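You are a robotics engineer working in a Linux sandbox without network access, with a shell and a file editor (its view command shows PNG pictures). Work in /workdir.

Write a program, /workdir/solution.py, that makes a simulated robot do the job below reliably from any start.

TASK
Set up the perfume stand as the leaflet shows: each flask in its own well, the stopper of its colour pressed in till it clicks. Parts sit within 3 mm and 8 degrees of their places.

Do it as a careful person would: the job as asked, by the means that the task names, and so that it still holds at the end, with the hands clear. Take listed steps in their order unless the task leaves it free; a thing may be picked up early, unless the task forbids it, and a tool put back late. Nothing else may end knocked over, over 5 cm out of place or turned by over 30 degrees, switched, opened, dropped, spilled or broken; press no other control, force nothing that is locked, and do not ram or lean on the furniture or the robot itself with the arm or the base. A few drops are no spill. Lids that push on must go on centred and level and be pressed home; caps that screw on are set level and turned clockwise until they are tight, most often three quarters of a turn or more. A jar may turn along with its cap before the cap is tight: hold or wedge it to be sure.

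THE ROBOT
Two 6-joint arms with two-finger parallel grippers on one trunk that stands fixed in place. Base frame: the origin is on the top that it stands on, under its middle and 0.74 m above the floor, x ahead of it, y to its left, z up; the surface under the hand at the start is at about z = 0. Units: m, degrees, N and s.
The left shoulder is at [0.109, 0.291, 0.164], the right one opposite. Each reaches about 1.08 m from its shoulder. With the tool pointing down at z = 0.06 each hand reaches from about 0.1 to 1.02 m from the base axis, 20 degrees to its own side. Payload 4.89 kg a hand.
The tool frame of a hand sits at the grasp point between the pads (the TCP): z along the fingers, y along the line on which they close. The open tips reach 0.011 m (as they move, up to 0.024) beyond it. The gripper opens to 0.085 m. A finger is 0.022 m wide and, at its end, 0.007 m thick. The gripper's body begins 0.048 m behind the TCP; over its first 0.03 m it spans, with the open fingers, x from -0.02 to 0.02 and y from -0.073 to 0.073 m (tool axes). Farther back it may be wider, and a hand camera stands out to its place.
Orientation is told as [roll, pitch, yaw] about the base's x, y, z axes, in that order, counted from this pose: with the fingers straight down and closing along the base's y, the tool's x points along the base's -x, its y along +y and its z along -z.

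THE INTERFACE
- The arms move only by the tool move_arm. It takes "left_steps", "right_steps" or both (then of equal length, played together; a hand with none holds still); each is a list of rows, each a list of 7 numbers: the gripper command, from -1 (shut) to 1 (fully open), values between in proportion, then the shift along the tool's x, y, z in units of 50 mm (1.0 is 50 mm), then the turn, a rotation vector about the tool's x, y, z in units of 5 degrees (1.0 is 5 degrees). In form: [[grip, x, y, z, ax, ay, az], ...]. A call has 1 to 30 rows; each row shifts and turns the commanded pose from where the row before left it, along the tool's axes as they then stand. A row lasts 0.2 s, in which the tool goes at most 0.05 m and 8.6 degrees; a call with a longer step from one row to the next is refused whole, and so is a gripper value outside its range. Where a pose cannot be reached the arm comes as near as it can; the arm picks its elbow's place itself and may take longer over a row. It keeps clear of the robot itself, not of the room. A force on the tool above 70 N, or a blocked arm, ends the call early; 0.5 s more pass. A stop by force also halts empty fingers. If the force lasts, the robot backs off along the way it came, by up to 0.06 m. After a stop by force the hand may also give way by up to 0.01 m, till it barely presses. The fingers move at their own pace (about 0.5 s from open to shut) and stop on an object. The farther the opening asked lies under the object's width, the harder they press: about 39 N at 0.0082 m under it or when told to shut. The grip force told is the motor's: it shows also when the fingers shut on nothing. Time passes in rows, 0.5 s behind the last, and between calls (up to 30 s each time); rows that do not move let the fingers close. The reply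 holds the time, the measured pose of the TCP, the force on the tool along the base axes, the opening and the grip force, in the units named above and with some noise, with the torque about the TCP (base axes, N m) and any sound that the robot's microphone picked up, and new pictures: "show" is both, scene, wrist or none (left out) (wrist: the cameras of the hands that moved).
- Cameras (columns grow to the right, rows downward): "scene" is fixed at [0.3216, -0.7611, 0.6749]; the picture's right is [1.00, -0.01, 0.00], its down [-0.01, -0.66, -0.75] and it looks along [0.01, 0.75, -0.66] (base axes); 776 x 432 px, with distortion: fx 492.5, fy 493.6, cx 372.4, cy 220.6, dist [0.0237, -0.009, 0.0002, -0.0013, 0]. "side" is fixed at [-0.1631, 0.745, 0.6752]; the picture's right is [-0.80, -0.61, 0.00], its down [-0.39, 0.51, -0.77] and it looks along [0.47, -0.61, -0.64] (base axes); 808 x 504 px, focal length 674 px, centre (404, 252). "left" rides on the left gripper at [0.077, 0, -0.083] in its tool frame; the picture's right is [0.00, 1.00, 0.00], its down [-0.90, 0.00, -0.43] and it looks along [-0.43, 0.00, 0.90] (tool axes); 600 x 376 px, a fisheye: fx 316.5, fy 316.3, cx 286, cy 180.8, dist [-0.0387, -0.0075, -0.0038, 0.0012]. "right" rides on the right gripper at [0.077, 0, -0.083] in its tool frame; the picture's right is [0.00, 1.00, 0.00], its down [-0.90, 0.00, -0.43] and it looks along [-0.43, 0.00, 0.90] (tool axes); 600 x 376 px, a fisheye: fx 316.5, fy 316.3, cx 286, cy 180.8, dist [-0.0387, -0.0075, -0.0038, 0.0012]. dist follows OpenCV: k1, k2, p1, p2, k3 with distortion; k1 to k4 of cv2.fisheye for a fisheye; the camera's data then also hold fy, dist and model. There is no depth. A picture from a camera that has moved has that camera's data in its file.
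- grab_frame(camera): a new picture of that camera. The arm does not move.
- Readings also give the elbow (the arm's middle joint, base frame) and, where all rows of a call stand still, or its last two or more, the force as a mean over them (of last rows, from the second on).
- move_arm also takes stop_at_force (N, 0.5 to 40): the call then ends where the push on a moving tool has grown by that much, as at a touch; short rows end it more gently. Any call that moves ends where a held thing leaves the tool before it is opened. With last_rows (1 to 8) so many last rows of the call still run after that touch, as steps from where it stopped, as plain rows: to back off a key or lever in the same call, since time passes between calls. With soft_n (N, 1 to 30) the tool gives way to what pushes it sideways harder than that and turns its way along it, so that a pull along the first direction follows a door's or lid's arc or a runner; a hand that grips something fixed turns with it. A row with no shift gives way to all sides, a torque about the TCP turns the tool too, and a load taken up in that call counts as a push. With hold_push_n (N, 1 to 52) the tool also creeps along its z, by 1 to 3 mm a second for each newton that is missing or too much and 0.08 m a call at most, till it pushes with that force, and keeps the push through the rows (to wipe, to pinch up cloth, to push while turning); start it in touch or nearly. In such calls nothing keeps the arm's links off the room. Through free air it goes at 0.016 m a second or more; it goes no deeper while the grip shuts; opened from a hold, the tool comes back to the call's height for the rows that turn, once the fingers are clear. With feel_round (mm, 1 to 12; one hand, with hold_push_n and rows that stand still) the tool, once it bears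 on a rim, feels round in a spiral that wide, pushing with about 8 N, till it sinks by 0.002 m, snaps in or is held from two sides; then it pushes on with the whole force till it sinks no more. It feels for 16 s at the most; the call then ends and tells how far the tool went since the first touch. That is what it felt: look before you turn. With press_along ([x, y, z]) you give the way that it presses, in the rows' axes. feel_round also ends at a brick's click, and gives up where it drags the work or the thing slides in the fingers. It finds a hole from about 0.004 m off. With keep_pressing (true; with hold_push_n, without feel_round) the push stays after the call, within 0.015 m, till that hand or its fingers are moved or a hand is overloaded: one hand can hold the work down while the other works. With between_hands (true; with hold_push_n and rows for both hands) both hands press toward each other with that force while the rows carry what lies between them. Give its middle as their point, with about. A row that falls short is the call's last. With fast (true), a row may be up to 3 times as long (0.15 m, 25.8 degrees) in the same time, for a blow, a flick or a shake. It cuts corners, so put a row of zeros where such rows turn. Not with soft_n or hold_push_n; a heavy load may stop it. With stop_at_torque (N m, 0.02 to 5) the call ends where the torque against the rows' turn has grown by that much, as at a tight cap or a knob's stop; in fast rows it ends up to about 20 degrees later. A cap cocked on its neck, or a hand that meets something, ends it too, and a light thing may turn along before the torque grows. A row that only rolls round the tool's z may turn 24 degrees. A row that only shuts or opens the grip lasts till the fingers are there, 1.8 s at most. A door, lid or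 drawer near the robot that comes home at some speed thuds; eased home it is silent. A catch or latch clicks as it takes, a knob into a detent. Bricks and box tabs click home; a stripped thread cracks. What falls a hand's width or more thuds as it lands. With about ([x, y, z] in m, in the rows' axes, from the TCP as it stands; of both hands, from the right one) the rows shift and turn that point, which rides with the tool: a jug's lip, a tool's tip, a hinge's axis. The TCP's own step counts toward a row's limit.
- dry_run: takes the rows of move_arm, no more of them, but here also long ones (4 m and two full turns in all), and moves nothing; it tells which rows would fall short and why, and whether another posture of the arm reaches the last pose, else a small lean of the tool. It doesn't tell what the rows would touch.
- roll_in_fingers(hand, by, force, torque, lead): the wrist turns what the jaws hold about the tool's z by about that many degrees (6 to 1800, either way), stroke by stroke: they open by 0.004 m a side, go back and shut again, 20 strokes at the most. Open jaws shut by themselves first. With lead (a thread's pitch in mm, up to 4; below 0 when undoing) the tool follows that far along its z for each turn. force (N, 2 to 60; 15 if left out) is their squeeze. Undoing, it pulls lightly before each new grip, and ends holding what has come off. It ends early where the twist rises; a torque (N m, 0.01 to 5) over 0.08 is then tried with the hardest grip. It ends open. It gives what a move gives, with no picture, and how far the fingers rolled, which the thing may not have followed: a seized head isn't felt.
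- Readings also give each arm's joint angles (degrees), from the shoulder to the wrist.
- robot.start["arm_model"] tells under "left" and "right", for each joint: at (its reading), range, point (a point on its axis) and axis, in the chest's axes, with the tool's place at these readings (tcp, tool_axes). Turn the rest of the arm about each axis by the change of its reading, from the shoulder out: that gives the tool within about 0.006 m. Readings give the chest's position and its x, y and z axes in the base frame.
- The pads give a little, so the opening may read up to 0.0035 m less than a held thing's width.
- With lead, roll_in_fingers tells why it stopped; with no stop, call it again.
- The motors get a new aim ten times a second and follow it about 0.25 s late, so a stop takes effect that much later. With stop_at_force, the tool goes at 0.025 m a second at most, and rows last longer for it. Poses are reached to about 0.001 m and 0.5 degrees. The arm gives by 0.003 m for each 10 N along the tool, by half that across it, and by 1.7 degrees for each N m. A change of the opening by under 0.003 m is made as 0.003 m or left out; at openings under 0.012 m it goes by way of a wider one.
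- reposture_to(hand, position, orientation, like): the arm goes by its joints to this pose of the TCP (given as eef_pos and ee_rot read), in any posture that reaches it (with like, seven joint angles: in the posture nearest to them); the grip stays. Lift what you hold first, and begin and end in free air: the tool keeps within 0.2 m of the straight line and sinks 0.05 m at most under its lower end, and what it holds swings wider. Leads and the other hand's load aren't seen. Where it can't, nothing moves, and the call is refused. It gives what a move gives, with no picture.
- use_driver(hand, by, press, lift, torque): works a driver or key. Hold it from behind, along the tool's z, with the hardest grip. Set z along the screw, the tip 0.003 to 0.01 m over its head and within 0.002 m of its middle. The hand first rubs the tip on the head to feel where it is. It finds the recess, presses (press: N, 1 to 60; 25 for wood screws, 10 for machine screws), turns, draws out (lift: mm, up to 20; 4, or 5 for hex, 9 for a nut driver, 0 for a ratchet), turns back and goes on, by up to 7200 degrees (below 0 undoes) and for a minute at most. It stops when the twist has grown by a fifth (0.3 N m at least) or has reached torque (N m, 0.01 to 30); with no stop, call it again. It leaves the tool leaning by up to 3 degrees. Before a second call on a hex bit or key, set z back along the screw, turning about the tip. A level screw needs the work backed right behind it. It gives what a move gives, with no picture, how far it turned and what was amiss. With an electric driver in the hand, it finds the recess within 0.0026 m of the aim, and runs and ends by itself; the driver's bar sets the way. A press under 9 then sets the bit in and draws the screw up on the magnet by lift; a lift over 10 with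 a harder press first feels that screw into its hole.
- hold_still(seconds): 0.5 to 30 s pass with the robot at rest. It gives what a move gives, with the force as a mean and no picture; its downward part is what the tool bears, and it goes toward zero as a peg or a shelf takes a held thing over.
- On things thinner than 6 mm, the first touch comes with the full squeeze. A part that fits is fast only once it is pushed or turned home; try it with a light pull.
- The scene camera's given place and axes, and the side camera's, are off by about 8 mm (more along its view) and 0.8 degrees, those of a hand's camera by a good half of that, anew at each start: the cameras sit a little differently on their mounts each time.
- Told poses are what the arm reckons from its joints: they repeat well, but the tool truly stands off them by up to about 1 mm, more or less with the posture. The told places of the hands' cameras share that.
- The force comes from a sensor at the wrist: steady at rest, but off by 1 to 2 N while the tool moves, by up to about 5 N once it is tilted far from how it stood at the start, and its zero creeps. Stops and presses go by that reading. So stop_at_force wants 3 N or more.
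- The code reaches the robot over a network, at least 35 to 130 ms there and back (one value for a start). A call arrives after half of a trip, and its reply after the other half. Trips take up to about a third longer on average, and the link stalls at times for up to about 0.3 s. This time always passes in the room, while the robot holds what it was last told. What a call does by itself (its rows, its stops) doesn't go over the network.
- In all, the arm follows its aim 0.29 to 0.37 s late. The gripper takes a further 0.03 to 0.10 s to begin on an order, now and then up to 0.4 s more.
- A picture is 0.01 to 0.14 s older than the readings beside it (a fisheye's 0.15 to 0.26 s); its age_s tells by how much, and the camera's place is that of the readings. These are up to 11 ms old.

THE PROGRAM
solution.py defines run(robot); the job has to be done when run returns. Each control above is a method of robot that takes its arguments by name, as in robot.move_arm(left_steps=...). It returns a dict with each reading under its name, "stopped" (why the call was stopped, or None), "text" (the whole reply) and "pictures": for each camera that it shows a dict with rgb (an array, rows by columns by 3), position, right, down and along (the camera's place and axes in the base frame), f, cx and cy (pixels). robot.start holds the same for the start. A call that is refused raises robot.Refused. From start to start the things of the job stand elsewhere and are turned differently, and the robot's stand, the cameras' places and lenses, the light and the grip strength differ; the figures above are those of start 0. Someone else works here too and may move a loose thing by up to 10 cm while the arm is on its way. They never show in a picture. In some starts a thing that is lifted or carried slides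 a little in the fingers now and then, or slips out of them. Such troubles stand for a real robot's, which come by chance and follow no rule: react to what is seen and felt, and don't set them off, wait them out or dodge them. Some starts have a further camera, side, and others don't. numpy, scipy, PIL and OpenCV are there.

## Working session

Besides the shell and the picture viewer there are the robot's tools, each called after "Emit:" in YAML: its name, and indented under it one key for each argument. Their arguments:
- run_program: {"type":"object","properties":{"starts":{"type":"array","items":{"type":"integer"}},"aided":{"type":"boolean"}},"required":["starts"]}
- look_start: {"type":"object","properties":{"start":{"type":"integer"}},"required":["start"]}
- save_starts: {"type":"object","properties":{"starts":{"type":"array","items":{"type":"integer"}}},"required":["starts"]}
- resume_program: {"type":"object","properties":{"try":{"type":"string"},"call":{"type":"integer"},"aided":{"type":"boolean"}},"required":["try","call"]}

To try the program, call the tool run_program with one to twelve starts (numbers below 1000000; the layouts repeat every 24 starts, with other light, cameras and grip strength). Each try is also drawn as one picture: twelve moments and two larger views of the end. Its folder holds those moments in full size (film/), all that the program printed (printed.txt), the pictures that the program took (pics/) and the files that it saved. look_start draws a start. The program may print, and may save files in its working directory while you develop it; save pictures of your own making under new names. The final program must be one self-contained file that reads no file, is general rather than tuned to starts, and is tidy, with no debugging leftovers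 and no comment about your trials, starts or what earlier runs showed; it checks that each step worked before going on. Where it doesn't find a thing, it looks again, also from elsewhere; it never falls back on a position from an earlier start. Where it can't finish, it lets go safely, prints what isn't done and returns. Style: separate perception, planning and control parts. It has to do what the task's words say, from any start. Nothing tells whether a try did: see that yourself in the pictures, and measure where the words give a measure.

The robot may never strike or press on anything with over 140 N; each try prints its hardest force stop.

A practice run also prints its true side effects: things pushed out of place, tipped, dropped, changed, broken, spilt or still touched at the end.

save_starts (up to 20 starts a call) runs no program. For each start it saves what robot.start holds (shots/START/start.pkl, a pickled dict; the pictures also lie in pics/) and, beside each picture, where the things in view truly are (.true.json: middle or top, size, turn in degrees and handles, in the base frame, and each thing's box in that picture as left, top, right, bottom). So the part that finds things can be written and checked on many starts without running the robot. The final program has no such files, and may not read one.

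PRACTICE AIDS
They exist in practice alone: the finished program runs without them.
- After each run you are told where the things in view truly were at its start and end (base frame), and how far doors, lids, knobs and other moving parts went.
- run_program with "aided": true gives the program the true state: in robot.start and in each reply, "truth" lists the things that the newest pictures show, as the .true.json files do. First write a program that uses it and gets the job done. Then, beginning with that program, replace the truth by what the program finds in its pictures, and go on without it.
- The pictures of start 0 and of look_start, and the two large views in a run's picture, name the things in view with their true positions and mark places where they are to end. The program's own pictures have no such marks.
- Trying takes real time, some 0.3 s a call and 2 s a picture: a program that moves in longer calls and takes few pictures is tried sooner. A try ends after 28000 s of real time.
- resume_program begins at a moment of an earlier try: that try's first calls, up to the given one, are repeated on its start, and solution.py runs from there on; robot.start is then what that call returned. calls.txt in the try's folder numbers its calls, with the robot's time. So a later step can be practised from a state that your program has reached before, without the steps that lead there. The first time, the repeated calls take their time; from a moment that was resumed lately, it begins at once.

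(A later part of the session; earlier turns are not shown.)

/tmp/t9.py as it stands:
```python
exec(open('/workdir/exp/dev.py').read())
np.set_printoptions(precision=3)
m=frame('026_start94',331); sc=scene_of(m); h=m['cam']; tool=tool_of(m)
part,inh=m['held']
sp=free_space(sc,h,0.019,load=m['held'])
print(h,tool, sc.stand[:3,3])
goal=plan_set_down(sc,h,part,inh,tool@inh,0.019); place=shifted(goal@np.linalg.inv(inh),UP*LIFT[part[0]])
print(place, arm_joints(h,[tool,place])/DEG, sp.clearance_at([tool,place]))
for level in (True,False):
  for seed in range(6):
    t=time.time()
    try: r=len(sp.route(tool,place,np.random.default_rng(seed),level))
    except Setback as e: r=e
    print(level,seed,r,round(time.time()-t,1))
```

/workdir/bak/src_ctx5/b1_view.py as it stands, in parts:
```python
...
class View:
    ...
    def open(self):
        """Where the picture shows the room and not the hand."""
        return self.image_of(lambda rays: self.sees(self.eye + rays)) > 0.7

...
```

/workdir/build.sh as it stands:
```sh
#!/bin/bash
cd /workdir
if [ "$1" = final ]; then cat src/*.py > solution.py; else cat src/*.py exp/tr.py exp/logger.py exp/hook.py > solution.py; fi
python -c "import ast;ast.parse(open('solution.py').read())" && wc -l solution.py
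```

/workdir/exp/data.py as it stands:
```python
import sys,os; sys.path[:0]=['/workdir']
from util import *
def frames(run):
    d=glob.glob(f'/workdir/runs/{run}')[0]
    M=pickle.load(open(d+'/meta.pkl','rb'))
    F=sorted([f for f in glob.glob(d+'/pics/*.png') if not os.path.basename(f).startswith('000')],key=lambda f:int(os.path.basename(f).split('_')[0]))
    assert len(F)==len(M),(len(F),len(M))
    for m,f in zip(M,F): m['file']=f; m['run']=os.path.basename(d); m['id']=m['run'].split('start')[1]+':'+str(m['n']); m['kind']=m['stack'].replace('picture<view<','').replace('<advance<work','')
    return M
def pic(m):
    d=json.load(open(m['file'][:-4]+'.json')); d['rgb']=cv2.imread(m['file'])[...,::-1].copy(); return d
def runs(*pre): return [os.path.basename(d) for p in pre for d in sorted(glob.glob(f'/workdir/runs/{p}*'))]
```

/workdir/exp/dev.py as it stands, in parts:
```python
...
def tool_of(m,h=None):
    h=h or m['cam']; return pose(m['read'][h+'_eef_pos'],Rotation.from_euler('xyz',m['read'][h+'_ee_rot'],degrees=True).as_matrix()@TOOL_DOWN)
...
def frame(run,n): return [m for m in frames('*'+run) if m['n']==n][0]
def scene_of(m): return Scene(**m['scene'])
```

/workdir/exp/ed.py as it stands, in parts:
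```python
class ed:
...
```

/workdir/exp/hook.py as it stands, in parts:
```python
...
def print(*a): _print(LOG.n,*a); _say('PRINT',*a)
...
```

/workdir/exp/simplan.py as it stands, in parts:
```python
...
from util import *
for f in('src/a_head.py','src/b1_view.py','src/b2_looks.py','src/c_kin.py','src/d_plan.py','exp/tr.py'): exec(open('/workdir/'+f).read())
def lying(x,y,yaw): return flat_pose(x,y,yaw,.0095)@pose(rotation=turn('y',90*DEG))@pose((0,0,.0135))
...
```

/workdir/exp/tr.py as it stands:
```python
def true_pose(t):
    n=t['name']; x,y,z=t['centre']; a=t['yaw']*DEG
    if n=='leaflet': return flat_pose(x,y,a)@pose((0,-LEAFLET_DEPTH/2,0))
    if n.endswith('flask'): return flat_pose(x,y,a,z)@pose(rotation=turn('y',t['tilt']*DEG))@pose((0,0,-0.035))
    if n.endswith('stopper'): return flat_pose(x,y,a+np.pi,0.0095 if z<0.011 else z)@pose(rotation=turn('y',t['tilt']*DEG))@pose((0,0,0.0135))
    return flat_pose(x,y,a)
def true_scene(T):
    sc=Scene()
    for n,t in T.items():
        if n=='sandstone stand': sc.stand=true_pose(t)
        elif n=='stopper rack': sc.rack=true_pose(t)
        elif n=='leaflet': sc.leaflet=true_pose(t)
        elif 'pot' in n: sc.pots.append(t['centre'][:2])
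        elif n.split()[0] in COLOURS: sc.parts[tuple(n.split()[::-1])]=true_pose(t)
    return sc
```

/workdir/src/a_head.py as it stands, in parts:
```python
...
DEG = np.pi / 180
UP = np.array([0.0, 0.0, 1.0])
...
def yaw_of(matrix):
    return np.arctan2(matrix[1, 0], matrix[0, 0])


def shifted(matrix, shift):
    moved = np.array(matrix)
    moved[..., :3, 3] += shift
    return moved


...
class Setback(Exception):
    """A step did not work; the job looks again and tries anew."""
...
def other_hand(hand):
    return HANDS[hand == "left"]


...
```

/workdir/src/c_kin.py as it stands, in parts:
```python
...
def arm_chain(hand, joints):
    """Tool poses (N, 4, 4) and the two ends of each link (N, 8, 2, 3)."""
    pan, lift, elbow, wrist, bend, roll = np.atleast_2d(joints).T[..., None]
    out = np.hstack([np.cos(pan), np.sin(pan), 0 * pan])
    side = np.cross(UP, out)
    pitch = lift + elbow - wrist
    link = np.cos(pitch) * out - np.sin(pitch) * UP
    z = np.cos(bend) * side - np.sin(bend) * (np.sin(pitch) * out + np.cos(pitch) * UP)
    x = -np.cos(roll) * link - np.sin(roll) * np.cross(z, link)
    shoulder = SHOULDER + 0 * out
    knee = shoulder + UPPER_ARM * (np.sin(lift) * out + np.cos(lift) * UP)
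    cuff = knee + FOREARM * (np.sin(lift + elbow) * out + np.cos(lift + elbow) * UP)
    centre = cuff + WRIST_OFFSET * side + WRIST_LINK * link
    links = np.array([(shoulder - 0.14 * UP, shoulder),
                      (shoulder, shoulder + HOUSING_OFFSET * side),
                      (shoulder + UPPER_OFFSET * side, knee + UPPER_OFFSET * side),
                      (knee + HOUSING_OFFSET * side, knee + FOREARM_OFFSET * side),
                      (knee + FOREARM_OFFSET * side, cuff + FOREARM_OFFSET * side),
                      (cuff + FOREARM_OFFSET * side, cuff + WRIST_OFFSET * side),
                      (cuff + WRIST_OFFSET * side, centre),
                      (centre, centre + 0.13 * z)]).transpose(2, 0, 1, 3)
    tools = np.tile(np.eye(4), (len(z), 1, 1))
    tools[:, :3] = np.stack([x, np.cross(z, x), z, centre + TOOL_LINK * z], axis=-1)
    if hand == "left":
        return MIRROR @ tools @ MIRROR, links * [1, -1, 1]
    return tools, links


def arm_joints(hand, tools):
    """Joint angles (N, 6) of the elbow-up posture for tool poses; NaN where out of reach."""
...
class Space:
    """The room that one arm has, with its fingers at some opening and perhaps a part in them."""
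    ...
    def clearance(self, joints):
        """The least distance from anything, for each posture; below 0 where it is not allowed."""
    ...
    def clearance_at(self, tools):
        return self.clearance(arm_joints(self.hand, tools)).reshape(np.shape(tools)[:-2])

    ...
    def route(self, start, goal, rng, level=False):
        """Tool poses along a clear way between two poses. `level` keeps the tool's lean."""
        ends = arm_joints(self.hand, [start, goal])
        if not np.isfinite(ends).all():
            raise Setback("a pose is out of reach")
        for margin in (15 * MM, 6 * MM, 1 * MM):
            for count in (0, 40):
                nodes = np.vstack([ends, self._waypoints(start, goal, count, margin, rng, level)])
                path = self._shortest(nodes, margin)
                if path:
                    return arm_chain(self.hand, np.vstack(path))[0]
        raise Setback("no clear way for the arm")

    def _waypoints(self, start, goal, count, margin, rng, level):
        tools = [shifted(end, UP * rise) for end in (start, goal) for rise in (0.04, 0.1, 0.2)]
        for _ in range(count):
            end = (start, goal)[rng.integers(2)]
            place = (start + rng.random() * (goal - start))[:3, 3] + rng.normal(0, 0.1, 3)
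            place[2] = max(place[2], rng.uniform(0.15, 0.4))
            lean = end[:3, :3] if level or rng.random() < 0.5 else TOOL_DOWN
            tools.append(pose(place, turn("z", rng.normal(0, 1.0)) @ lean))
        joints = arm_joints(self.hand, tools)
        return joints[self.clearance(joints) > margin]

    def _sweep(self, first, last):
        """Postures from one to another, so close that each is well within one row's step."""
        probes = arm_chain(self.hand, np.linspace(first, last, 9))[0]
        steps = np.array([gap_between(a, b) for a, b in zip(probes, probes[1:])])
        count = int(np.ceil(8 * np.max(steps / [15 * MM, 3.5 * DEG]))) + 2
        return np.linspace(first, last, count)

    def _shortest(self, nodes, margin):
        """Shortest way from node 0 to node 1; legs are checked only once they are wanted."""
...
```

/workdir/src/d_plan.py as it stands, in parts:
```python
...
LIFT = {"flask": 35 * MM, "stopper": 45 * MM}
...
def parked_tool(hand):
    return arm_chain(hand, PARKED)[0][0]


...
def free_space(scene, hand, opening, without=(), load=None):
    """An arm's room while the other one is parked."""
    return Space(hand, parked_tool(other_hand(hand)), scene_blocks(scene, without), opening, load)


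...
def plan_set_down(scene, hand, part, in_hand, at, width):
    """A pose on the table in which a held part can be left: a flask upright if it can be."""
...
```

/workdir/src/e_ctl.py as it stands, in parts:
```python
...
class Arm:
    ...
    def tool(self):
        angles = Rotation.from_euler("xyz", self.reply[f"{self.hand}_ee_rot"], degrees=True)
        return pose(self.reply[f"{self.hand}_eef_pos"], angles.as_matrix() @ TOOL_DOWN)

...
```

```bash
cd /workdir && export OMP_NUM_THREADS=1 && cp -r src bak/src_pre_route && python - <<'E'
exec(open('exp/ed.py').read())
e=ed('src/c_kin.py')
e('''            for count in (0, 40):
                nodes = np.vstack([ends, self._waypoints(start, goal, count, margin, rng, level)])
                path = self._shortest(nodes, margin)
                if path:
                    return arm_chain(self.hand, np.vstack(path))[0]
        raise Setback("no clear way for the arm")

    def _waypoints(self, start, goal, count, margin, rng, level):
        tools =''','''            for straight, swung in ((0, 0), (40, 0), (0, 40)):
                stops = arm_joints(self.hand, self._stops_on_line(start, goal, straight, rng, level)
                                   + self._stops_on_swing(ends, swung, rng))
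                path = self._shortest(np.vstack([ends, stops[self.clearance(stops) > margin]]), margin)
                if path:
                    return arm_chain(self.hand, np.vstack(path))[0]
        raise Setback("no clear way for the arm")

    def _stops_on_swing(self, ends, count, rng):
        """Tool poses strewn above the arc on which the joints take the tool from end to end."""
        shares = np.clip(rng.uniform(-0.3, 1.3, count), 0, 1)
        return [shifted(arm_chain(self.hand, ends[0] + share * (ends[1] - ends[0]))[0][0],
                        rng.uniform((-0.1, -0.1, 0.03), (0.1, 0.1, 0.25))) for share in shares]

    @staticmethod
    def _stops_on_line(start, goal, count, rng, level):
        """Tool poses right above two poses, and more that are strewn above the line between them."""
        tools =''')
e('''        joints = arm_joints(self.hand, tools)
        return joints[self.clearance(joints) > margin]

''','''        return tools

''')
E
cat exp/ed.py; python /tmp/t9.py; cat exp/simplan.py
```

```text
class ed:
    def __init__(s,p): s.p='/workdir/'+p; s.s=open(s.p).read()
    def __call__(s,a,b):
        assert s.s.count(a)>=1,a
        s.s=s.s.replace(a,b); open(s.p,'w').write(s.s); return s
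    def cut(s,a,b,new):
        i=s.s.index(a); j=s.s.index(b,i); return s(s.s[i:j],new)
right [[ 0.109  0.989  0.103  0.218]
 [ 0.697 -0.15   0.701 -0.548]
 [ 0.708 -0.005 -0.706  0.072]
 [ 0.     0.     0.     1.   ]] [ 0.198 -0.204  0.   ]
[[-0.415 -0.862 -0.291  0.203]
 [-0.581  0.498 -0.644 -0.022]
 [ 0.7   -0.098 -0.707  0.072]
 [ 0.     0.     0.     1.   ]] [[-90.125  -7.433 141.46   89.221  84.194   6.214]
 [ 55.908  26.572  99.488  81.499  96.885   1.053]] [0.033 0.043]
True 0 no clear way for the arm 3.3
True 1 no clear way for the arm 3.2
True 2 no clear way for the arm 3.3
True 3 no clear way for the arm 3.1
True 4 no clear way for the arm 3.7
True 5 no clear way for the arm 3.4
False 0 no clear way for the arm 3.4
False 1 no clear way for the arm 3.5
False 2 no clear way for the arm 3.3
False 3 no clear way for the arm 3.0
False 4 no clear way for the arm 3.6
False 5 no clear way for the arm 3.1
import sys,time,re,pickle; sys.path[:0]=['/workdir']
from util import *
for f in('src/a_head.py','src/b1_view.py','src/b2_looks.py','src/c_kin.py','src/d_plan.py','exp/tr.py'): exec(open('/workdir/'+f).read())
def lying(x,y,yaw): return flat_pose(x,y,yaw,.0095)@pose(rotation=turn('y',90*DEG))@pose((0,0,.0135))
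def pts(p,at):
    B=np.array([(0,0,z,r) for z,r in((17,3),(8,9.5),(0,9.5),(-7,9.5),(-14,8),(-22,4.6),(-34,1.6),(-45,1.6))])*MM if p[0]=='stopper' else np.array([(0,0,.02,.024)]) if at[2,2]>.9 else part_balls(p)-[0,0,0,.003]
    return apply(at,B[:,:3]),B[:,3]
def gap(sc,p,at):
    bl=thing_blocks(sc,[p])+[rod((.06,s*.42,0),(.06,s*.42,.1),.08) for s in(1,-1)]+[rod((0,0,0),(0,0,.1),.05)]
    return block_gaps(bl,*pts(p,at)).min()
def layout(seed):
    r=np.random.default_rng(seed); U=r.uniform
    sc=Scene(leaflet=flat_pose(U(.54,.62),U(-.2,.15),U(-99,-78)*DEG)@pose((0,-LEAFLET_DEPTH/2,0)),pots=[(.65,.6),(.64,-.45)])
    cov=np.array(list(itertools.product(np.linspace(-.5,.5,21),(-.5,0,.5),[.3])))
    while 1:
        a=flat_pose(U(.14,.39),U(-.18,.18),(U(-110,-70) if U()<.6 else U(-180,180))*DEG)
        if block_gaps(thing_blocks(sc)+[rod((0,0,0),(0,0,.1),.05)],apply(a,cov*STAND_SIZE),0.).min()>.01: break
    sc.stand=a
    while 1:
        a=flat_pose(U(.17,.37),U(-.45,-.17),U(-115,-70)*DEG)
        if block_gaps(thing_blocks(sc)+[rod((.06,-.42,0),(.06,-.42,.1),.08)],apply(a,cov*RACK_SIZE),0.).min()>.01: break
    sc.rack=a
    for p in PARTS:
        while 1:
            at=flat_pose(U(.08,.52),U(-.09,.5),U(-3,3)) if p[0]=='flask' else lying(U(.13,.48),U(-.54,.06),U(-np.pi,np.pi))
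            c=apply(at,[(0,0,-.0135*(p[0]=='stopper'))])[0]; l=apply(np.linalg.inv(sc.leaflet),[c])[0]
            if gap(sc,p,at)>.003 and np.hypot(c[0]-.06,abs(c[1])-.42)>.145 and np.hypot(*c[:2])>.105 and (abs(l[0])>.24 or l[1]<-.035): break
        sc.parts[p]=at
    return sc
_lying=lying
def rolled(seed):
    sc=layout(seed); r=np.random.default_rng(seed+1); p=('stopper' if seed<20000 else 'flask',COLOURS[r.integers(4)])
    lying=_lying if seed<20000 else lambda x,y,a: on_table(p,flat_pose(x,y,a)@pose(rotation=turn('y',90*DEG)@turn('z',90*DEG))@pose((0,0,-.03)))
    for q in PARTS:
        if q!=p and (seed<20000 or q[0]=='flask' and r.random()<.6): sc.parts[q]=sc.home(q)
    while 1:
        x,y,a=r.uniform(.15,.45),r.uniform(-.45,.2)*(1 if seed<20000 else -1),r.uniform(-np.pi,np.pi); s=r.choice([-1,1]); d=s*np.array([-np.sin(a),np.cos(a)])
        if gap(sc,p,lying(x,y,a))<.003: continue
        for k in range(200):
            x,y=(x,y)+d*.001
            if gap(sc,p,lying(x,y,a))<.0005: break
        else: continue
        if x>0: break
    if r.random()<.6:
        for k in range(400):
            st=r.normal(0,[.001,.001,.04])
            if st[:2]@d>0.7*np.hypot(*st[:2]) and gap(sc,p,lying(*((x,y,a)+st)))>0: x,y,a=(x,y,a)+st
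            if gap(sc,p,lying(x,y,a))>.006: break
    sc.parts[p]=lying(x,y,a); return sc
def sim(seed):
    sc=layout(seed) if seed<10000 else rolled(seed); bias=lambda h,t:np.zeros(len(t)); log=[]; origins={n:getattr(sc,n) for n in BOXES}; tries=dict.fromkeys(PARTS,0)
    while 1:
        due=[p for p in PARTS if p not in sc.installed() and tries[p]<14]
        due=[p for p in due if p[0]=='flask'] or [p for p in due if ('flask',p[1]) in sc.installed()]
        if not due: break
        p=min(due,key=lambda p:tries[p]); tries[p]+=1
        pl=plan_move(sc,p,bias)
        if pl:
            sc.parts[p]=pl.goal
            if not sc.is_home(p,pl.goal): log.append('detour'+p[0][0])
            elif p[0]=='stopper':
                try: plan_press(sc,p,pl.hand,pl.grasp.tool)
                except Setback: log.append('NOPRESS')
        elif tries[p]>1:
            st=plan_roll(sc,p,bias)
            if st is None: log.append('stuck'+name_of(p)); tries[p]+=4; continue
            log.append('roll'); sc.parts[p]=st.goal
    miss=[(name_of(p),sc.parts[p][:2,3].round(2).tolist()) for p in PARTS if p not in sc.installed()]
    if miss: pickle.dump((sc.__dict__,origins),open(f'/tmp/stuck{seed}.pkl','wb'))
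    return seed,log,miss
if __name__=='__main__':
    import multiprocessing as mp
    for s,l,m in mp.Pool(2).imap(sim,eval(sys.argv[1])):
        if m or any('detour' not in x for x in l): print(s,l,m,flush=True)
    print('end')
```

```bash
cd /workdir && export OMP_NUM_THREADS=1 && cat > /tmp/t10.py <<'E'
exec(open('/workdir/exp/dev.py').read())
np.set_printoptions(precision=3)
m=frame('026_start94',331); sc=scene_of(m); h=m['cam']; tool=tool_of(m)
part,inh=m['held']
sp=free_space(sc,h,0.019,load=m['held'])
goal=plan_set_down(sc,h,part,inh,tool@inh,0.019); place=shifted(goal@np.linalg.inv(inh),UP*LIFT[part[0]])
ends=arm_joints(h,[tool,place])
rng=np.random.default_rng(0)
st=arm_joints(h,sp._stops_on_swing(ends,40,rng)); c=sp.clearance(st)
print(np.c_[st/DEG,c*1000].round(0))
print(sp.clearance(sp._sweep(*ends))*1000)
print(sp.clearance_at([shifted(tool,UP*r) for r in np.arange(0,.3,.02)])*1000)
print(arm_joints(h,[shifted(tool,UP*r) for r in np.arange(0,.3,.02)])/DEG)
E
python /tmp/t10.py
```

```text
[[  11.    7.   98.   60.   96.   -1.   21.]
 [ -77.  -18.  111.   48.   90.    1.   58.]
 [-102.  -22.  142.   75.   93.   -2.  -12.]
 [ -76.  -20.  136.   73.   74.   17.   20.]
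 [  44.   14.  101.   71.  105.   -8.   63.]
 [  61.   12.   87.   54.   93.    5.   63.]
 [  -3.   -4.  115.   67.  101.   -5.   -0.]
 [  33.   -1.  108.   62.   98.   -1.   69.]
 [  -3.    1.  117.   73.   89.    6.    0.]
 [  47.   24.   94.   75.  103.   -5.   53.]
 [  58.   31.   73.   58.   95.    3.   78.]
 [ -74.  -12.  124.   69.   73.   18.   58.]
 [  59.   31.   55.   42.   95.    3.   79.]
 [ -92.  -30.  132.   57.   86.    5.  -43.]
 [  41.   21.   87.   63.   92.    5.   81.]
 [ -80.  -25.  116.   47.   77.   13.   58.]
 [  65.   19.   74.   48.   91.    7.   36.]
 [ -16.   12.   82.   50.   97.   -3.   -4.]
 [ -43.   -4.  125.   80.   72.   21.   32.]
 [ -21.    4.   94.   54.   79.   15.   -1.]
 [ -91.  -15.  113.   53.   85.    6.   59.]
 [ -77.   -8.  117.   66.   75.   16.   58.]
 [  31.   22.   98.   75.   88.    8.   32.]
 [  18.   21.   99.   76.   93.    3.   14.]
 [  -2.    6.   93.   56.  101.   -6.    2.]
 [ -34.   -5.  129.   79.   81.   12.   17.]
 [  45.   13.  101.   71.  105.   -7.   66.]
 [  61.   29.   71.   55.   93.    5.   81.]
 [  23.   -1.   97.   51.   97.   -0.   47.]
 [  11.   -1.  116.   72.   99.   -3.   21.]
 [  27.   12.   85.   52.   94.    2.   56.]
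 [ -46.   -2.  113.   66.   90.    2.   37.]
 [ -78.  -22.  113.   48.   76.   15.   58.]
 [  37.   11.   94.   60.   93.    4.   80.]
 [ -17.   11.   98.   65.   95.   -1.   -3.]
 [ -58.    3.   95.   53.   84.    8.   63.]
 [ -13.    4.  122.   81.   85.    9.   -4.]
 [  53.    5.  100.   61.   99.   -1.   74.]
 [  62.   19.   73.   47.   93.    5.   48.]
 [ -53.  -20.  139.   75.   89.    3.   -9.]]
[ 32.937  37.424  39.59   40.149  40.893  41.83   42.299  43.079  39.974  36.42   32.799  29.115  25.843  23.167  21.308  19.306  17.656  16.837  16.639  17.071  17.482  17.86   18.206  18.52
  18.803  17.72   13.753  10.073   6.719   3.732   1.153  -0.977  -2.622  -3.751  -4.34   -4.379  -3.866  -2.812  -1.238   0.826   2.931   4.562   6.859   9.829  13.481  17.818  22.845  28.487
  23.316  19.695  15.982   5.958  -4.052 -10.632 -15.422  -5.579   2.516  14.397  18.816  24.788  31.963  40.983  46.338  45.421  44.475  43.5  ]
[32.937 38.754 24.916 12.744  3.676 -1.194 -1.076  4.009 13.244 25.534 39.936 48.331 56.009 59.155 59.155]
[[-90.125  -7.433 141.46   89.221  84.194   6.214]
 [-90.125 -10.262 139.737  84.669  84.194   6.214]
 [-90.125 -12.743 137.868  80.319  84.194   6.214]
 [-90.125 -14.894 135.866  76.166  84.194   6.214]
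 [-90.125 -16.735 133.743  72.201  84.194   6.214]
 [-90.125 -18.291 131.509  68.412  84.194   6.214]
 [-90.125 -19.582 129.172  64.784  84.194   6.214]
 [-90.125 -20.63  126.738  61.302  84.194   6.214]
 [-90.125 -21.455 124.212  57.951  84.194   6.214]
 [-90.125 -22.076 121.599  54.717  84.194   6.214]
 [-90.125 -22.508 118.899  51.585  84.194   6.214]
 [-90.125 -22.766 116.115  48.543  84.194   6.214]
 [-90.125 -22.862 113.246  45.577  84.194   6.214]
 [-90.125 -22.808 110.291  42.676  84.194   6.214]
 [-90.125 -22.613 107.246  39.828  84.194   6.214]]
```

```bash
cd /workdir && export OMP_NUM_THREADS=1 && sed -i 's/(0.1, 0.1, 0.25))/(0.1, 0.1, 0.4))/' src/c_kin.py && python /tmp/t9.py | tail -12; cat >> /tmp/t10.py <<'E'
print(sc.leaflet[:3,3],yaw_of(sc.leaflet)/DEG,sc.pots)
E
python /tmp/t10.py | tail -1
```

```text
True 0 no clear way for the arm 3.1
True 1 no clear way for the arm 3.1
True 2 no clear way for the arm 3.1
True 3 no clear way for the arm 3.0
True 4 no clear way for the arm 3.5
True 5 no clear way for the arm 3.4
False 0 no clear way for the arm 3.4
False 1 no clear way for the arm 3.3
False 2 no clear way for the arm 3.3
False 3 no clear way for the arm 3.1
False 4 no clear way for the arm 3.6
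False 5 no clear way for the arm 3.3
[ 0.466 -0.205  0.   ] -92.21100000793562 [array([0.67, 0.4 ]), array([ 0.63, -0.64])]
```

```bash
cd /workdir && export OMP_NUM_THREADS=1 && cat > /tmp/t11.py <<'E'
exec(open('/workdir/exp/dev.py').read())
np.set_printoptions(precision=0)
m=frame('026_start94',331); sc=scene_of(m); h=m['cam']; tool=tool_of(m)
part,inh=m['held']
sp=free_space(sc,h,0.019,load=m['held'])
e=Space(h,parked_tool(other_hand(h)),[],.019,m['held'])
goal=plan_set_down(sc,h,part,inh,tool@inh,0.019); place=shifted(goal@np.linalg.inv(inh),UP*LIFT[part[0]])
ends=arm_joints(h,[tool,place])
sw=arm_chain(h,np.linspace(*ends,20))[0]
for r in np.arange(0,.5,.05):
    print(round(r,2),sp.clearance_at(shifted(sw,UP*r))*1000)
for r in np.arange(0,.5,.1):
    print(round(r,2),e.clearance_at(shifted(sw,UP*r))*1000)
rng=np.random.default_rng(0)
st=arm_joints(h,sp._stops_on_swing(ends,40,rng)); st=st[sp.clearance(st)>.015]
n=np.vstack([ends,st])
print([round(sp.clearance(sp._sweep(n[0],x)).min()*1000) for x in n[1:]])
print([round(sp.clearance(sp._sweep(n[1],x)).min()*1000) for x in n[2:]])
E
python /tmp/t11.py
```

```text
0.0 [33. 40. 43. 32. 22. 17. 18. 19.  9. -1. -4. -2.  5. 15. 24.  2. -9. 20. 47. 43.]
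0.05 [19. 29. 41. 53. 66. 48. 34. 22.  9. -1. -4. -2.  6. 19. 35. 27. 15. 42. 77. 76.]
0.1 [-1. 13. 28. 43. 58. 48. 34. 22.  9. -1. -4. -2.  6. 19. 35. 52. 62. 76. 77. 76.]
0.15 [ 8. 23. 38. 53. 66. 48. 34. 22.  9. -1. -4. -2.  6. 19. 35. 52. 70. 78. 77. 76.]
0.2 [40. 52. 58. 60. 66. 48. 34. 22.  9. -1. -4. -2.  6. 19. 35. 52. 70. 78. 77. 76.]
0.25 [59. 58. 58. 60. 66. 48. 34. 22.  9. -1. -4. -2.  6. 19. 35. 52. 70. 78. 77. 69.]
0.3 [59. 58. 58. 60. 66. 48. 34. 22.  9. -1. -4. -2.  6. 19. 35. 52. 70. 74. 72. 48.]
0.35 [59. 58. 58. 60. 66. 48. 34. 22.  9. -1. -4. -2.  6. 19. 35. 52. 66. 64. 62. 45.]
0.4 [59. 58. 58. 60. 66. 48. 34. 22.  9. -1. -4. -2.  6. 19. 35. 52. 56. 54. 52. 45.]
0.45 [59. 58. 58. 60. 66. 48. 34. 22.  9. -1. -4. -2.  6. 19. 35. 47. 45. 43. 40. 38.]
0.0 [33. 47. 50. 52. 54. 56. 58. 59. 60. 60. 60. 59. 59. 58. 56. 54. 52. 50. 47. 43.]
0.1 [-1. 13. 28. 43. 58. 74. 86. 85. 84. 84. 83. 82. 82. 81. 80. 79. 79. 78. 77. 76.]
0.2 [40. 52. 65. 77. 86. 86. 86. 85. 84. 84. 83. 82. 82. 81. 80. 79. 79. 78. 77. 76.]
0.3 [77. 86. 86. 86. 86. 86. 86. 85. 84. 84. 83. 82. 81. 80. 78. 77. 75. 74. 72. 48.]
0.4 [84. 83. 81. 79. 78. 76. 74. 72. 71. 69. 67. 65. 63. 61. 60. 58. 56. 54. 52. 45.]
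[-15, -4, 33, 15, -4, -4, -4, -4, 33, -4, 33, 32, 33, 33, -4, -9, 17, -4, -4, -4, -4, -4, 33, 33, -4, 33, -4]
[21, -4, -4, 43, 43, 43, 43, -4, 43, -4, -8, -4, -4, 36, 0, -14, 43, 43, 43, 21, 43, -4, -4, 43, -4, 43]
```

```bash
cd /workdir && cp bak/src_pre_route/c_kin.py src/c_kin.py && diff -r src bak/src_pre_route; ./build.sh final && awk 'length>120' solution.py; grep -n "open(\|pickle\|truth\|faults\|imwrite" solution.py; python -m pyflakes solution.py 2>&1 | head; cp solution.py bak/final2.py; df -h /workdir | tail -1; free -g | head -2
```

```text
1988 solution.py
python3.13: No module named pyflakes
/dev/vda        252G  4.7G   77G   6% /
               total        used        free      shared  buff/cache   available
Mem:               3           0           3           0           0           3
```

Emit:
run_program:
  starts: [128,129,130,131,132,133,134,135]

```text
start 128: the program ran to its end; ended at 701 s after 456 calls; force stops 0; side effects: none; picture: runs/027_start128/film.png
truly, at the start (base frame, m): sandstone stand middle [0.207, 0.041, 0.018], turned -67.0 degrees; red flask middle [0.378, 0.283, 0.035], turned 100.0 degrees; orange flask middle [0.35, 0.088, 0.035], turned -14.0 degrees; green flask middle [0.295, 0.481, 0.035], turned -96.0 degrees; blue flask middle [0.351, 0.389, 0.035], turned -56.0 degrees; red stopper middle [0.209, -0.29, 0.01], turned -39.0 degrees; orange stopper middle [0.389, -0.241, 0.01], turned 38.0 degrees; green stopper middle [0.383, -0.281, 0.01], turned 18.0 degrees; blue stopper middle [0.444, -0.049, 0.01], turned -119.0 degrees; leaflet middle [0.601, 0.136, 0.133], turned -94.0 degrees; stopper rack middle [0.325, -0.267, 0.02], turned -107.0 degrees; clay pot middle [0.64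, -0.45, 0.046], turned -90.0 degrees; clay pot middle [0.66, 0.59, 0.046], turned -90.0 degrees
truly, at the end (base frame, m): sandstone stand middle [0.208, 0.041, 0.018], turned -67.0 degrees; red flask middle [0.174, 0.141, 0.054], turned 60.0 degrees; orange flask middle [0.201, 0.076, 0.054], turned -67.0 degrees; green flask middle [0.229, 0.012, 0.054], turned 172.0 degrees; blue flask middle [0.256, -0.053, 0.054], turned -66.0 degrees; red stopper middle [0.174, 0.141, 0.09], turned 46.0 degrees; orange stopper middle [0.201, 0.076, 0.09], turned 18.0 degrees; green stopper middle [0.229, 0.012, 0.09], turned 47.0 degrees; blue stopper middle [0.256, -0.053, 0.09], turned 71.0 degrees
The perfume stand is set up.

start 129: the simulator could not run this start; take another

start 130: the program ran to its end; ended at 762 s after 456 calls; force stops 0; side effects: none; picture: runs/027_start130/film.png
truly, at the start (base frame, m): sandstone stand middle [0.272, 0.023, 0.018], turned -125.0 degrees; red flask middle [0.19, 0.241, 0.035], turned 35.0 degrees; orange flask middle [0.287, 0.319, 0.035], turned -162.0 degrees; green flask middle [0.459, 0.321, 0.035], turned 160.0 degrees; blue flask middle [0.435, -0.009, 0.035], turned 100.0 degrees; red stopper middle [0.413, -0.23, 0.01], turned 7.0 degrees; orange stopper middle [0.207, -0.324, 0.01], turned 54.0 degrees; green stopper middle [0.369, -0.279, 0.01], turned 8.0 degrees; blue stopper middle [0.351, -0.222, 0.009], turned -31.0 degrees; leaflet middle [0.569, -0.022, 0.133], turned -88.0 degrees; clay pot middle [0.64, -0.5, 0.046], turned -90.0 degrees; stopper rack middle [0.286, -0.31, 0.02], turned -92.0 degrees
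truly, at the end (base frame, m): sandstone stand middle [0.272, 0.023, 0.018], turned -125.0 degrees; red flask middle [0.34, 0.104, 0.054], turned 29.0 degrees; orange flask middle [0.299, 0.047, 0.054], turned 145.0 degrees; green flask middle [0.259, -0.01, 0.054], turned 115.0 degrees; blue flask middle [0.218, -0.068, 0.054], turned 55.0 degrees; red stopper middle [0.34, 0.104, 0.09], turned 48.0 degrees; orange stopper middle [0.299, 0.047, 0.09], turned -27.0 degrees; green stopper middle [0.259, -0.01, 0.09], turned -20.0 degrees; blue stopper middle [0.218, -0.068, 0.09], turned -111.0 degrees
The perfume stand is set up.

start 131: the program ran to its end; ended at 624 s after 426 calls; force stops 0; side effects: none; picture: runs/027_start131/film.png
truly, at the start (base frame, m): sandstone stand middle [0.335, 0.118, 0.018], turned 71.0 degrees; red flask middle [0.126, 0.139, 0.035], turned 32.0 degrees; orange flask middle [0.225, 0.433, 0.035], turned -41.0 degrees; green flask middle [0.352, 0.37, 0.035], turned -49.0 degrees; blue flask middle [0.139, 0.282, 0.035], turned -161.0 degrees; red stopper middle [0.407, -0.114, 0.01], turned 38.0 degrees; orange stopper middle [0.308, -0.343, 0.01], turned -5.0 degrees; green stopper middle [0.165, -0.029, 0.01], turned 153.0 degrees; blue stopper middle [0.191, 0.051, 0.01], turned 50.0 degrees; leaflet middle [0.594, 0.124, 0.133], turned -96.0 degrees; clay pot middle [0.66, 0.59, 0.046], turned -90.0 degrees; stopper rack middle [0.341, -0.189, 0.02], turned -94.0 degrees
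truly, at the end (base frame, m): sandstone stand middle [0.335, 0.118, 0.018], turned 71.0 degrees; red flask middle [0.294, 0.021, 0.054], turned 32.0 degrees; orange flask middle [0.316, 0.087, 0.054], turned -18.0 degrees; green flask middle [0.339, 0.154, 0.054], turned -109.0 degrees; blue flask middle [0.361, 0.22, 0.054], turned -109.0 degrees; red stopper middle [0.294, 0.021, 0.09], turned -141.0 degrees; orange stopper middle [0.316, 0.087, 0.09], turned -107.0 degrees; green stopper middle [0.339, 0.154, 0.09], turned -161.0 degrees; blue stopper middle [0.361, 0.22, 0.09], turned 75.0 degrees
The perfume stand is set up.

start 132: the program ran to its end; ended at 666 s after 436 calls; force stops 0; side effects: none; picture: runs/027_start132/film.png
truly, at the start (base frame, m): sandstone stand middle [0.276, -0.017, 0.018], turned 177.0 degrees; red flask middle [0.201, 0.259, 0.035], turned -174.0 degrees; orange flask middle [0.317, 0.349, 0.035], turned -123.0 degrees; green flask middle [0.251, 0.141, 0.035], turned -23.0 degrees; blue flask middle [0.56, 0.24, 0.035], turned -20.0 degrees; red stopper middle [0.298, -0.121, 0.01], turned -3.0 degrees; orange stopper middle [0.207, -0.365, 0.01], turned -23.0 degrees; green stopper middle [0.199, -0.15, 0.01], turned -71.0 degrees; blue stopper middle [0.183, -0.319, 0.01], turned 131.0 degrees; leaflet middle [0.569, -0.03, 0.133], turned -84.0 degrees; clay pot middle [0.64, -0.55, 0.046], turned -90.0 degrees; stopper rack middle [0.3, -0.33, 0.02], turned -90.0 degrees
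truly, at the end (base frame, m): sandstone stand middle [0.276, -0.017, 0.018], turned 177.0 degrees; red flask middle [0.381, -0.03, 0.054], turned 159.0 degrees; orange flask middle [0.311, -0.027, 0.054], turned 176.0 degrees; green flask middle [0.241, -0.024, 0.054], turned -63.0 degrees; blue flask middle [0.171, -0.02, 0.054], turned -4.0 degrees; red stopper middle [0.381, -0.03, 0.09], turned -62.0 degrees; orange stopper middle [0.311, -0.027, 0.09], turned 64.0 degrees; green stopper middle [0.241, -0.024, 0.09], turned -46.0 degrees; blue stopper middle [0.171, -0.02, 0.09], turned -119.0 degrees
The perfume stand is set up.

start 133: the program ran to its end; ended at 673 s after 446 calls; force stops 0; side effects: none; picture: runs/027_start133/film.png
truly, at the start (base frame, m): sandstone stand middle [0.38, -0.048, 0.018], turned -87.0 degrees; red flask middle [0.214, 0.224, 0.035], turned -155.0 degrees; orange flask middle [0.247, -0.089, 0.035], turned -83.0 degrees; green flask middle [0.399, 0.17, 0.035], turned -106.0 degrees; blue flask middle [0.285, 0.343, 0.035], turned 102.0 degrees; red stopper middle [0.182, -0.149, 0.01], turned -121.0 degrees; orange stopper middle [0.24, -0.011, 0.01], turned -113.0 degrees; green stopper middle [0.279, -0.452, 0.01], turned 160.0 degrees; blue stopper middle [0.197, -0.326, 0.01], turned 69.0 degrees; leaflet middle [0.59, -0.026, 0.133], turned -99.0 degrees; clay pot middle [0.66, 0.44, 0.046], turned -90.0 degrees; clay pot middle [0.64, -0.6, 0.046], turned -90.0 degrees; stopper rack middle [0.242, -0.33, 0.02], turned -102.0 degrees
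truly, at the end (base frame, m): sandstone stand middle [0.38, -0.048, 0.018], turned -87.0 degrees; red flask middle [0.383, 0.057, 0.054], turned -159.0 degrees; orange flask middle [0.387, -0.013, 0.054], turned -86.0 degrees; green flask middle [0.389, -0.082, 0.054], turned -147.0 degrees; blue flask middle [0.393, -0.153, 0.054], turned 93.0 degrees; red stopper middle [0.383, 0.057, 0.09], turned -171.0 degrees; orange stopper middle [0.387, -0.013, 0.09], turned -175.0 degrees; green stopper middle [0.389, -0.082, 0.09], turned -63.0 degrees; blue stopper middle [0.393, -0.153, 0.09], turned -80.0 degrees
Setback: the blue stopper is no longer where it was.
The perfume stand is set up.

start 134: the program ran to its end; ended at 782 s after 502 calls; force stops 0; side effects: none; picture: runs/027_start134/film.png
truly, at the start (base frame, m): sandstone stand middle [0.14, -0.069, 0.018], turned -92.0 degrees; red flask middle [0.327, 0.173, 0.035], turned 130.0 degrees; orange flask middle [0.231, 0.226, 0.035], turned -150.0 degrees; green flask middle [0.399, 0.098, 0.035], turned -8.0 degrees; blue flask middle [0.356, 0.026, 0.035], turned -34.0 degrees; red stopper middle [0.386, -0.331, 0.01], turned 125.0 degrees; orange stopper middle [0.314, 0.005, 0.01], turned -32.0 degrees; green stopper middle [0.327, -0.376, 0.01], turned 78.0 degrees; blue stopper middle [0.266, -0.259, 0.01], turned -14.0 degrees; leaflet middle [0.595, -0.187, 0.133], turned -84.0 degrees; clay pot middle [0.66, 0.39, 0.046], turned -90.0 degrees; stopper rack middle [0.279, -0.37, 0.02], turned -87.0 degrees; clay pot middle [0.64, -0.65, 0.046], turned -90.0 degrees
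truly, at the end (base frame, m): sandstone stand middle [0.14, -0.069, 0.018], turned -92.0 degrees; red flask middle [0.151, 0.035, 0.054], turned 85.0 degrees; orange flask middle [0.148, -0.034, 0.054], turned 179.0 degrees; green flask middle [0.147, -0.104, 0.054], turned -32.0 degrees; blue flask middle [0.144, -0.175, 0.054], turned -92.0 degrees; red stopper middle [0.151, 0.035, 0.09], turned -166.0 degrees; orange stopper middle [0.148, -0.034, 0.09], turned -14.0 degrees; green stopper middle [0.147, -0.104, 0.09], turned 0.0 degrees; blue stopper middle [0.144, -0.175, 0.09], turned -8.0 degrees
Setback: the right arm stopped in row 18 (right hand): the held thing left the tool.
The perfume stand is set up.

start 135: the program ran to its end; ended at 650 s after 437 calls; force stops 0; side effects: none; picture: runs/027_start135/film.png
truly, at the start (base frame, m): sandstone stand middle [0.315, 0.096, 0.018], turned -92.0 degrees; red flask middle [0.217, 0.157, 0.035], turned 28.0 degrees; orange flask middle [0.309, 0.315, 0.035], turned -33.0 degrees; green flask middle [0.417, 0.073, 0.035], turned 157.0 degrees; blue flask middle [0.203, 0.29, 0.035], turned -149.0 degrees; red stopper middle [0.209, 0.0, 0.01], turned 123.0 degrees; orange stopper middle [0.142, -0.301, 0.01], turned -91.0 degrees; green stopper middle [0.174, -0.138, 0.01], turned -22.0 degrees; blue stopper middle [0.189, -0.26, 0.01], turned -131.0 degrees; leaflet middle [0.581, 0.043, 0.133], turned -95.0 degrees; clay pot middle [0.66, 0.59, 0.046], turned -90.0 degrees; clay pot middle [0.64, -0.45, 0.046], turned -90.0 degrees; stopper rack middle [0.226, -0.283, 0.02], turned -127.0 degrees
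truly, at the end (base frame, m): sandstone stand middle [0.315, 0.096, 0.018], turned -92.0 degrees; red flask middle [0.326, 0.201, 0.054], turned 41.0 degrees; orange flask middle [0.324, 0.131, 0.054], turned -92.0 degrees; green flask middle [0.321, 0.061, 0.054], turned 148.0 degrees; blue flask middle [0.319, -0.009, 0.054], turned -92.0 degrees; red stopper middle [0.326, 0.201, 0.09], turned 179.0 degrees; orange stopper middle [0.324, 0.131, 0.09], turned -166.0 degrees; green stopper middle [0.321, 0.061, 0.09], turned -159.0 degrees; blue stopper middle [0.319, -0.009, 0.09], turned -105.0 degrees
The perfume stand is set up.
```

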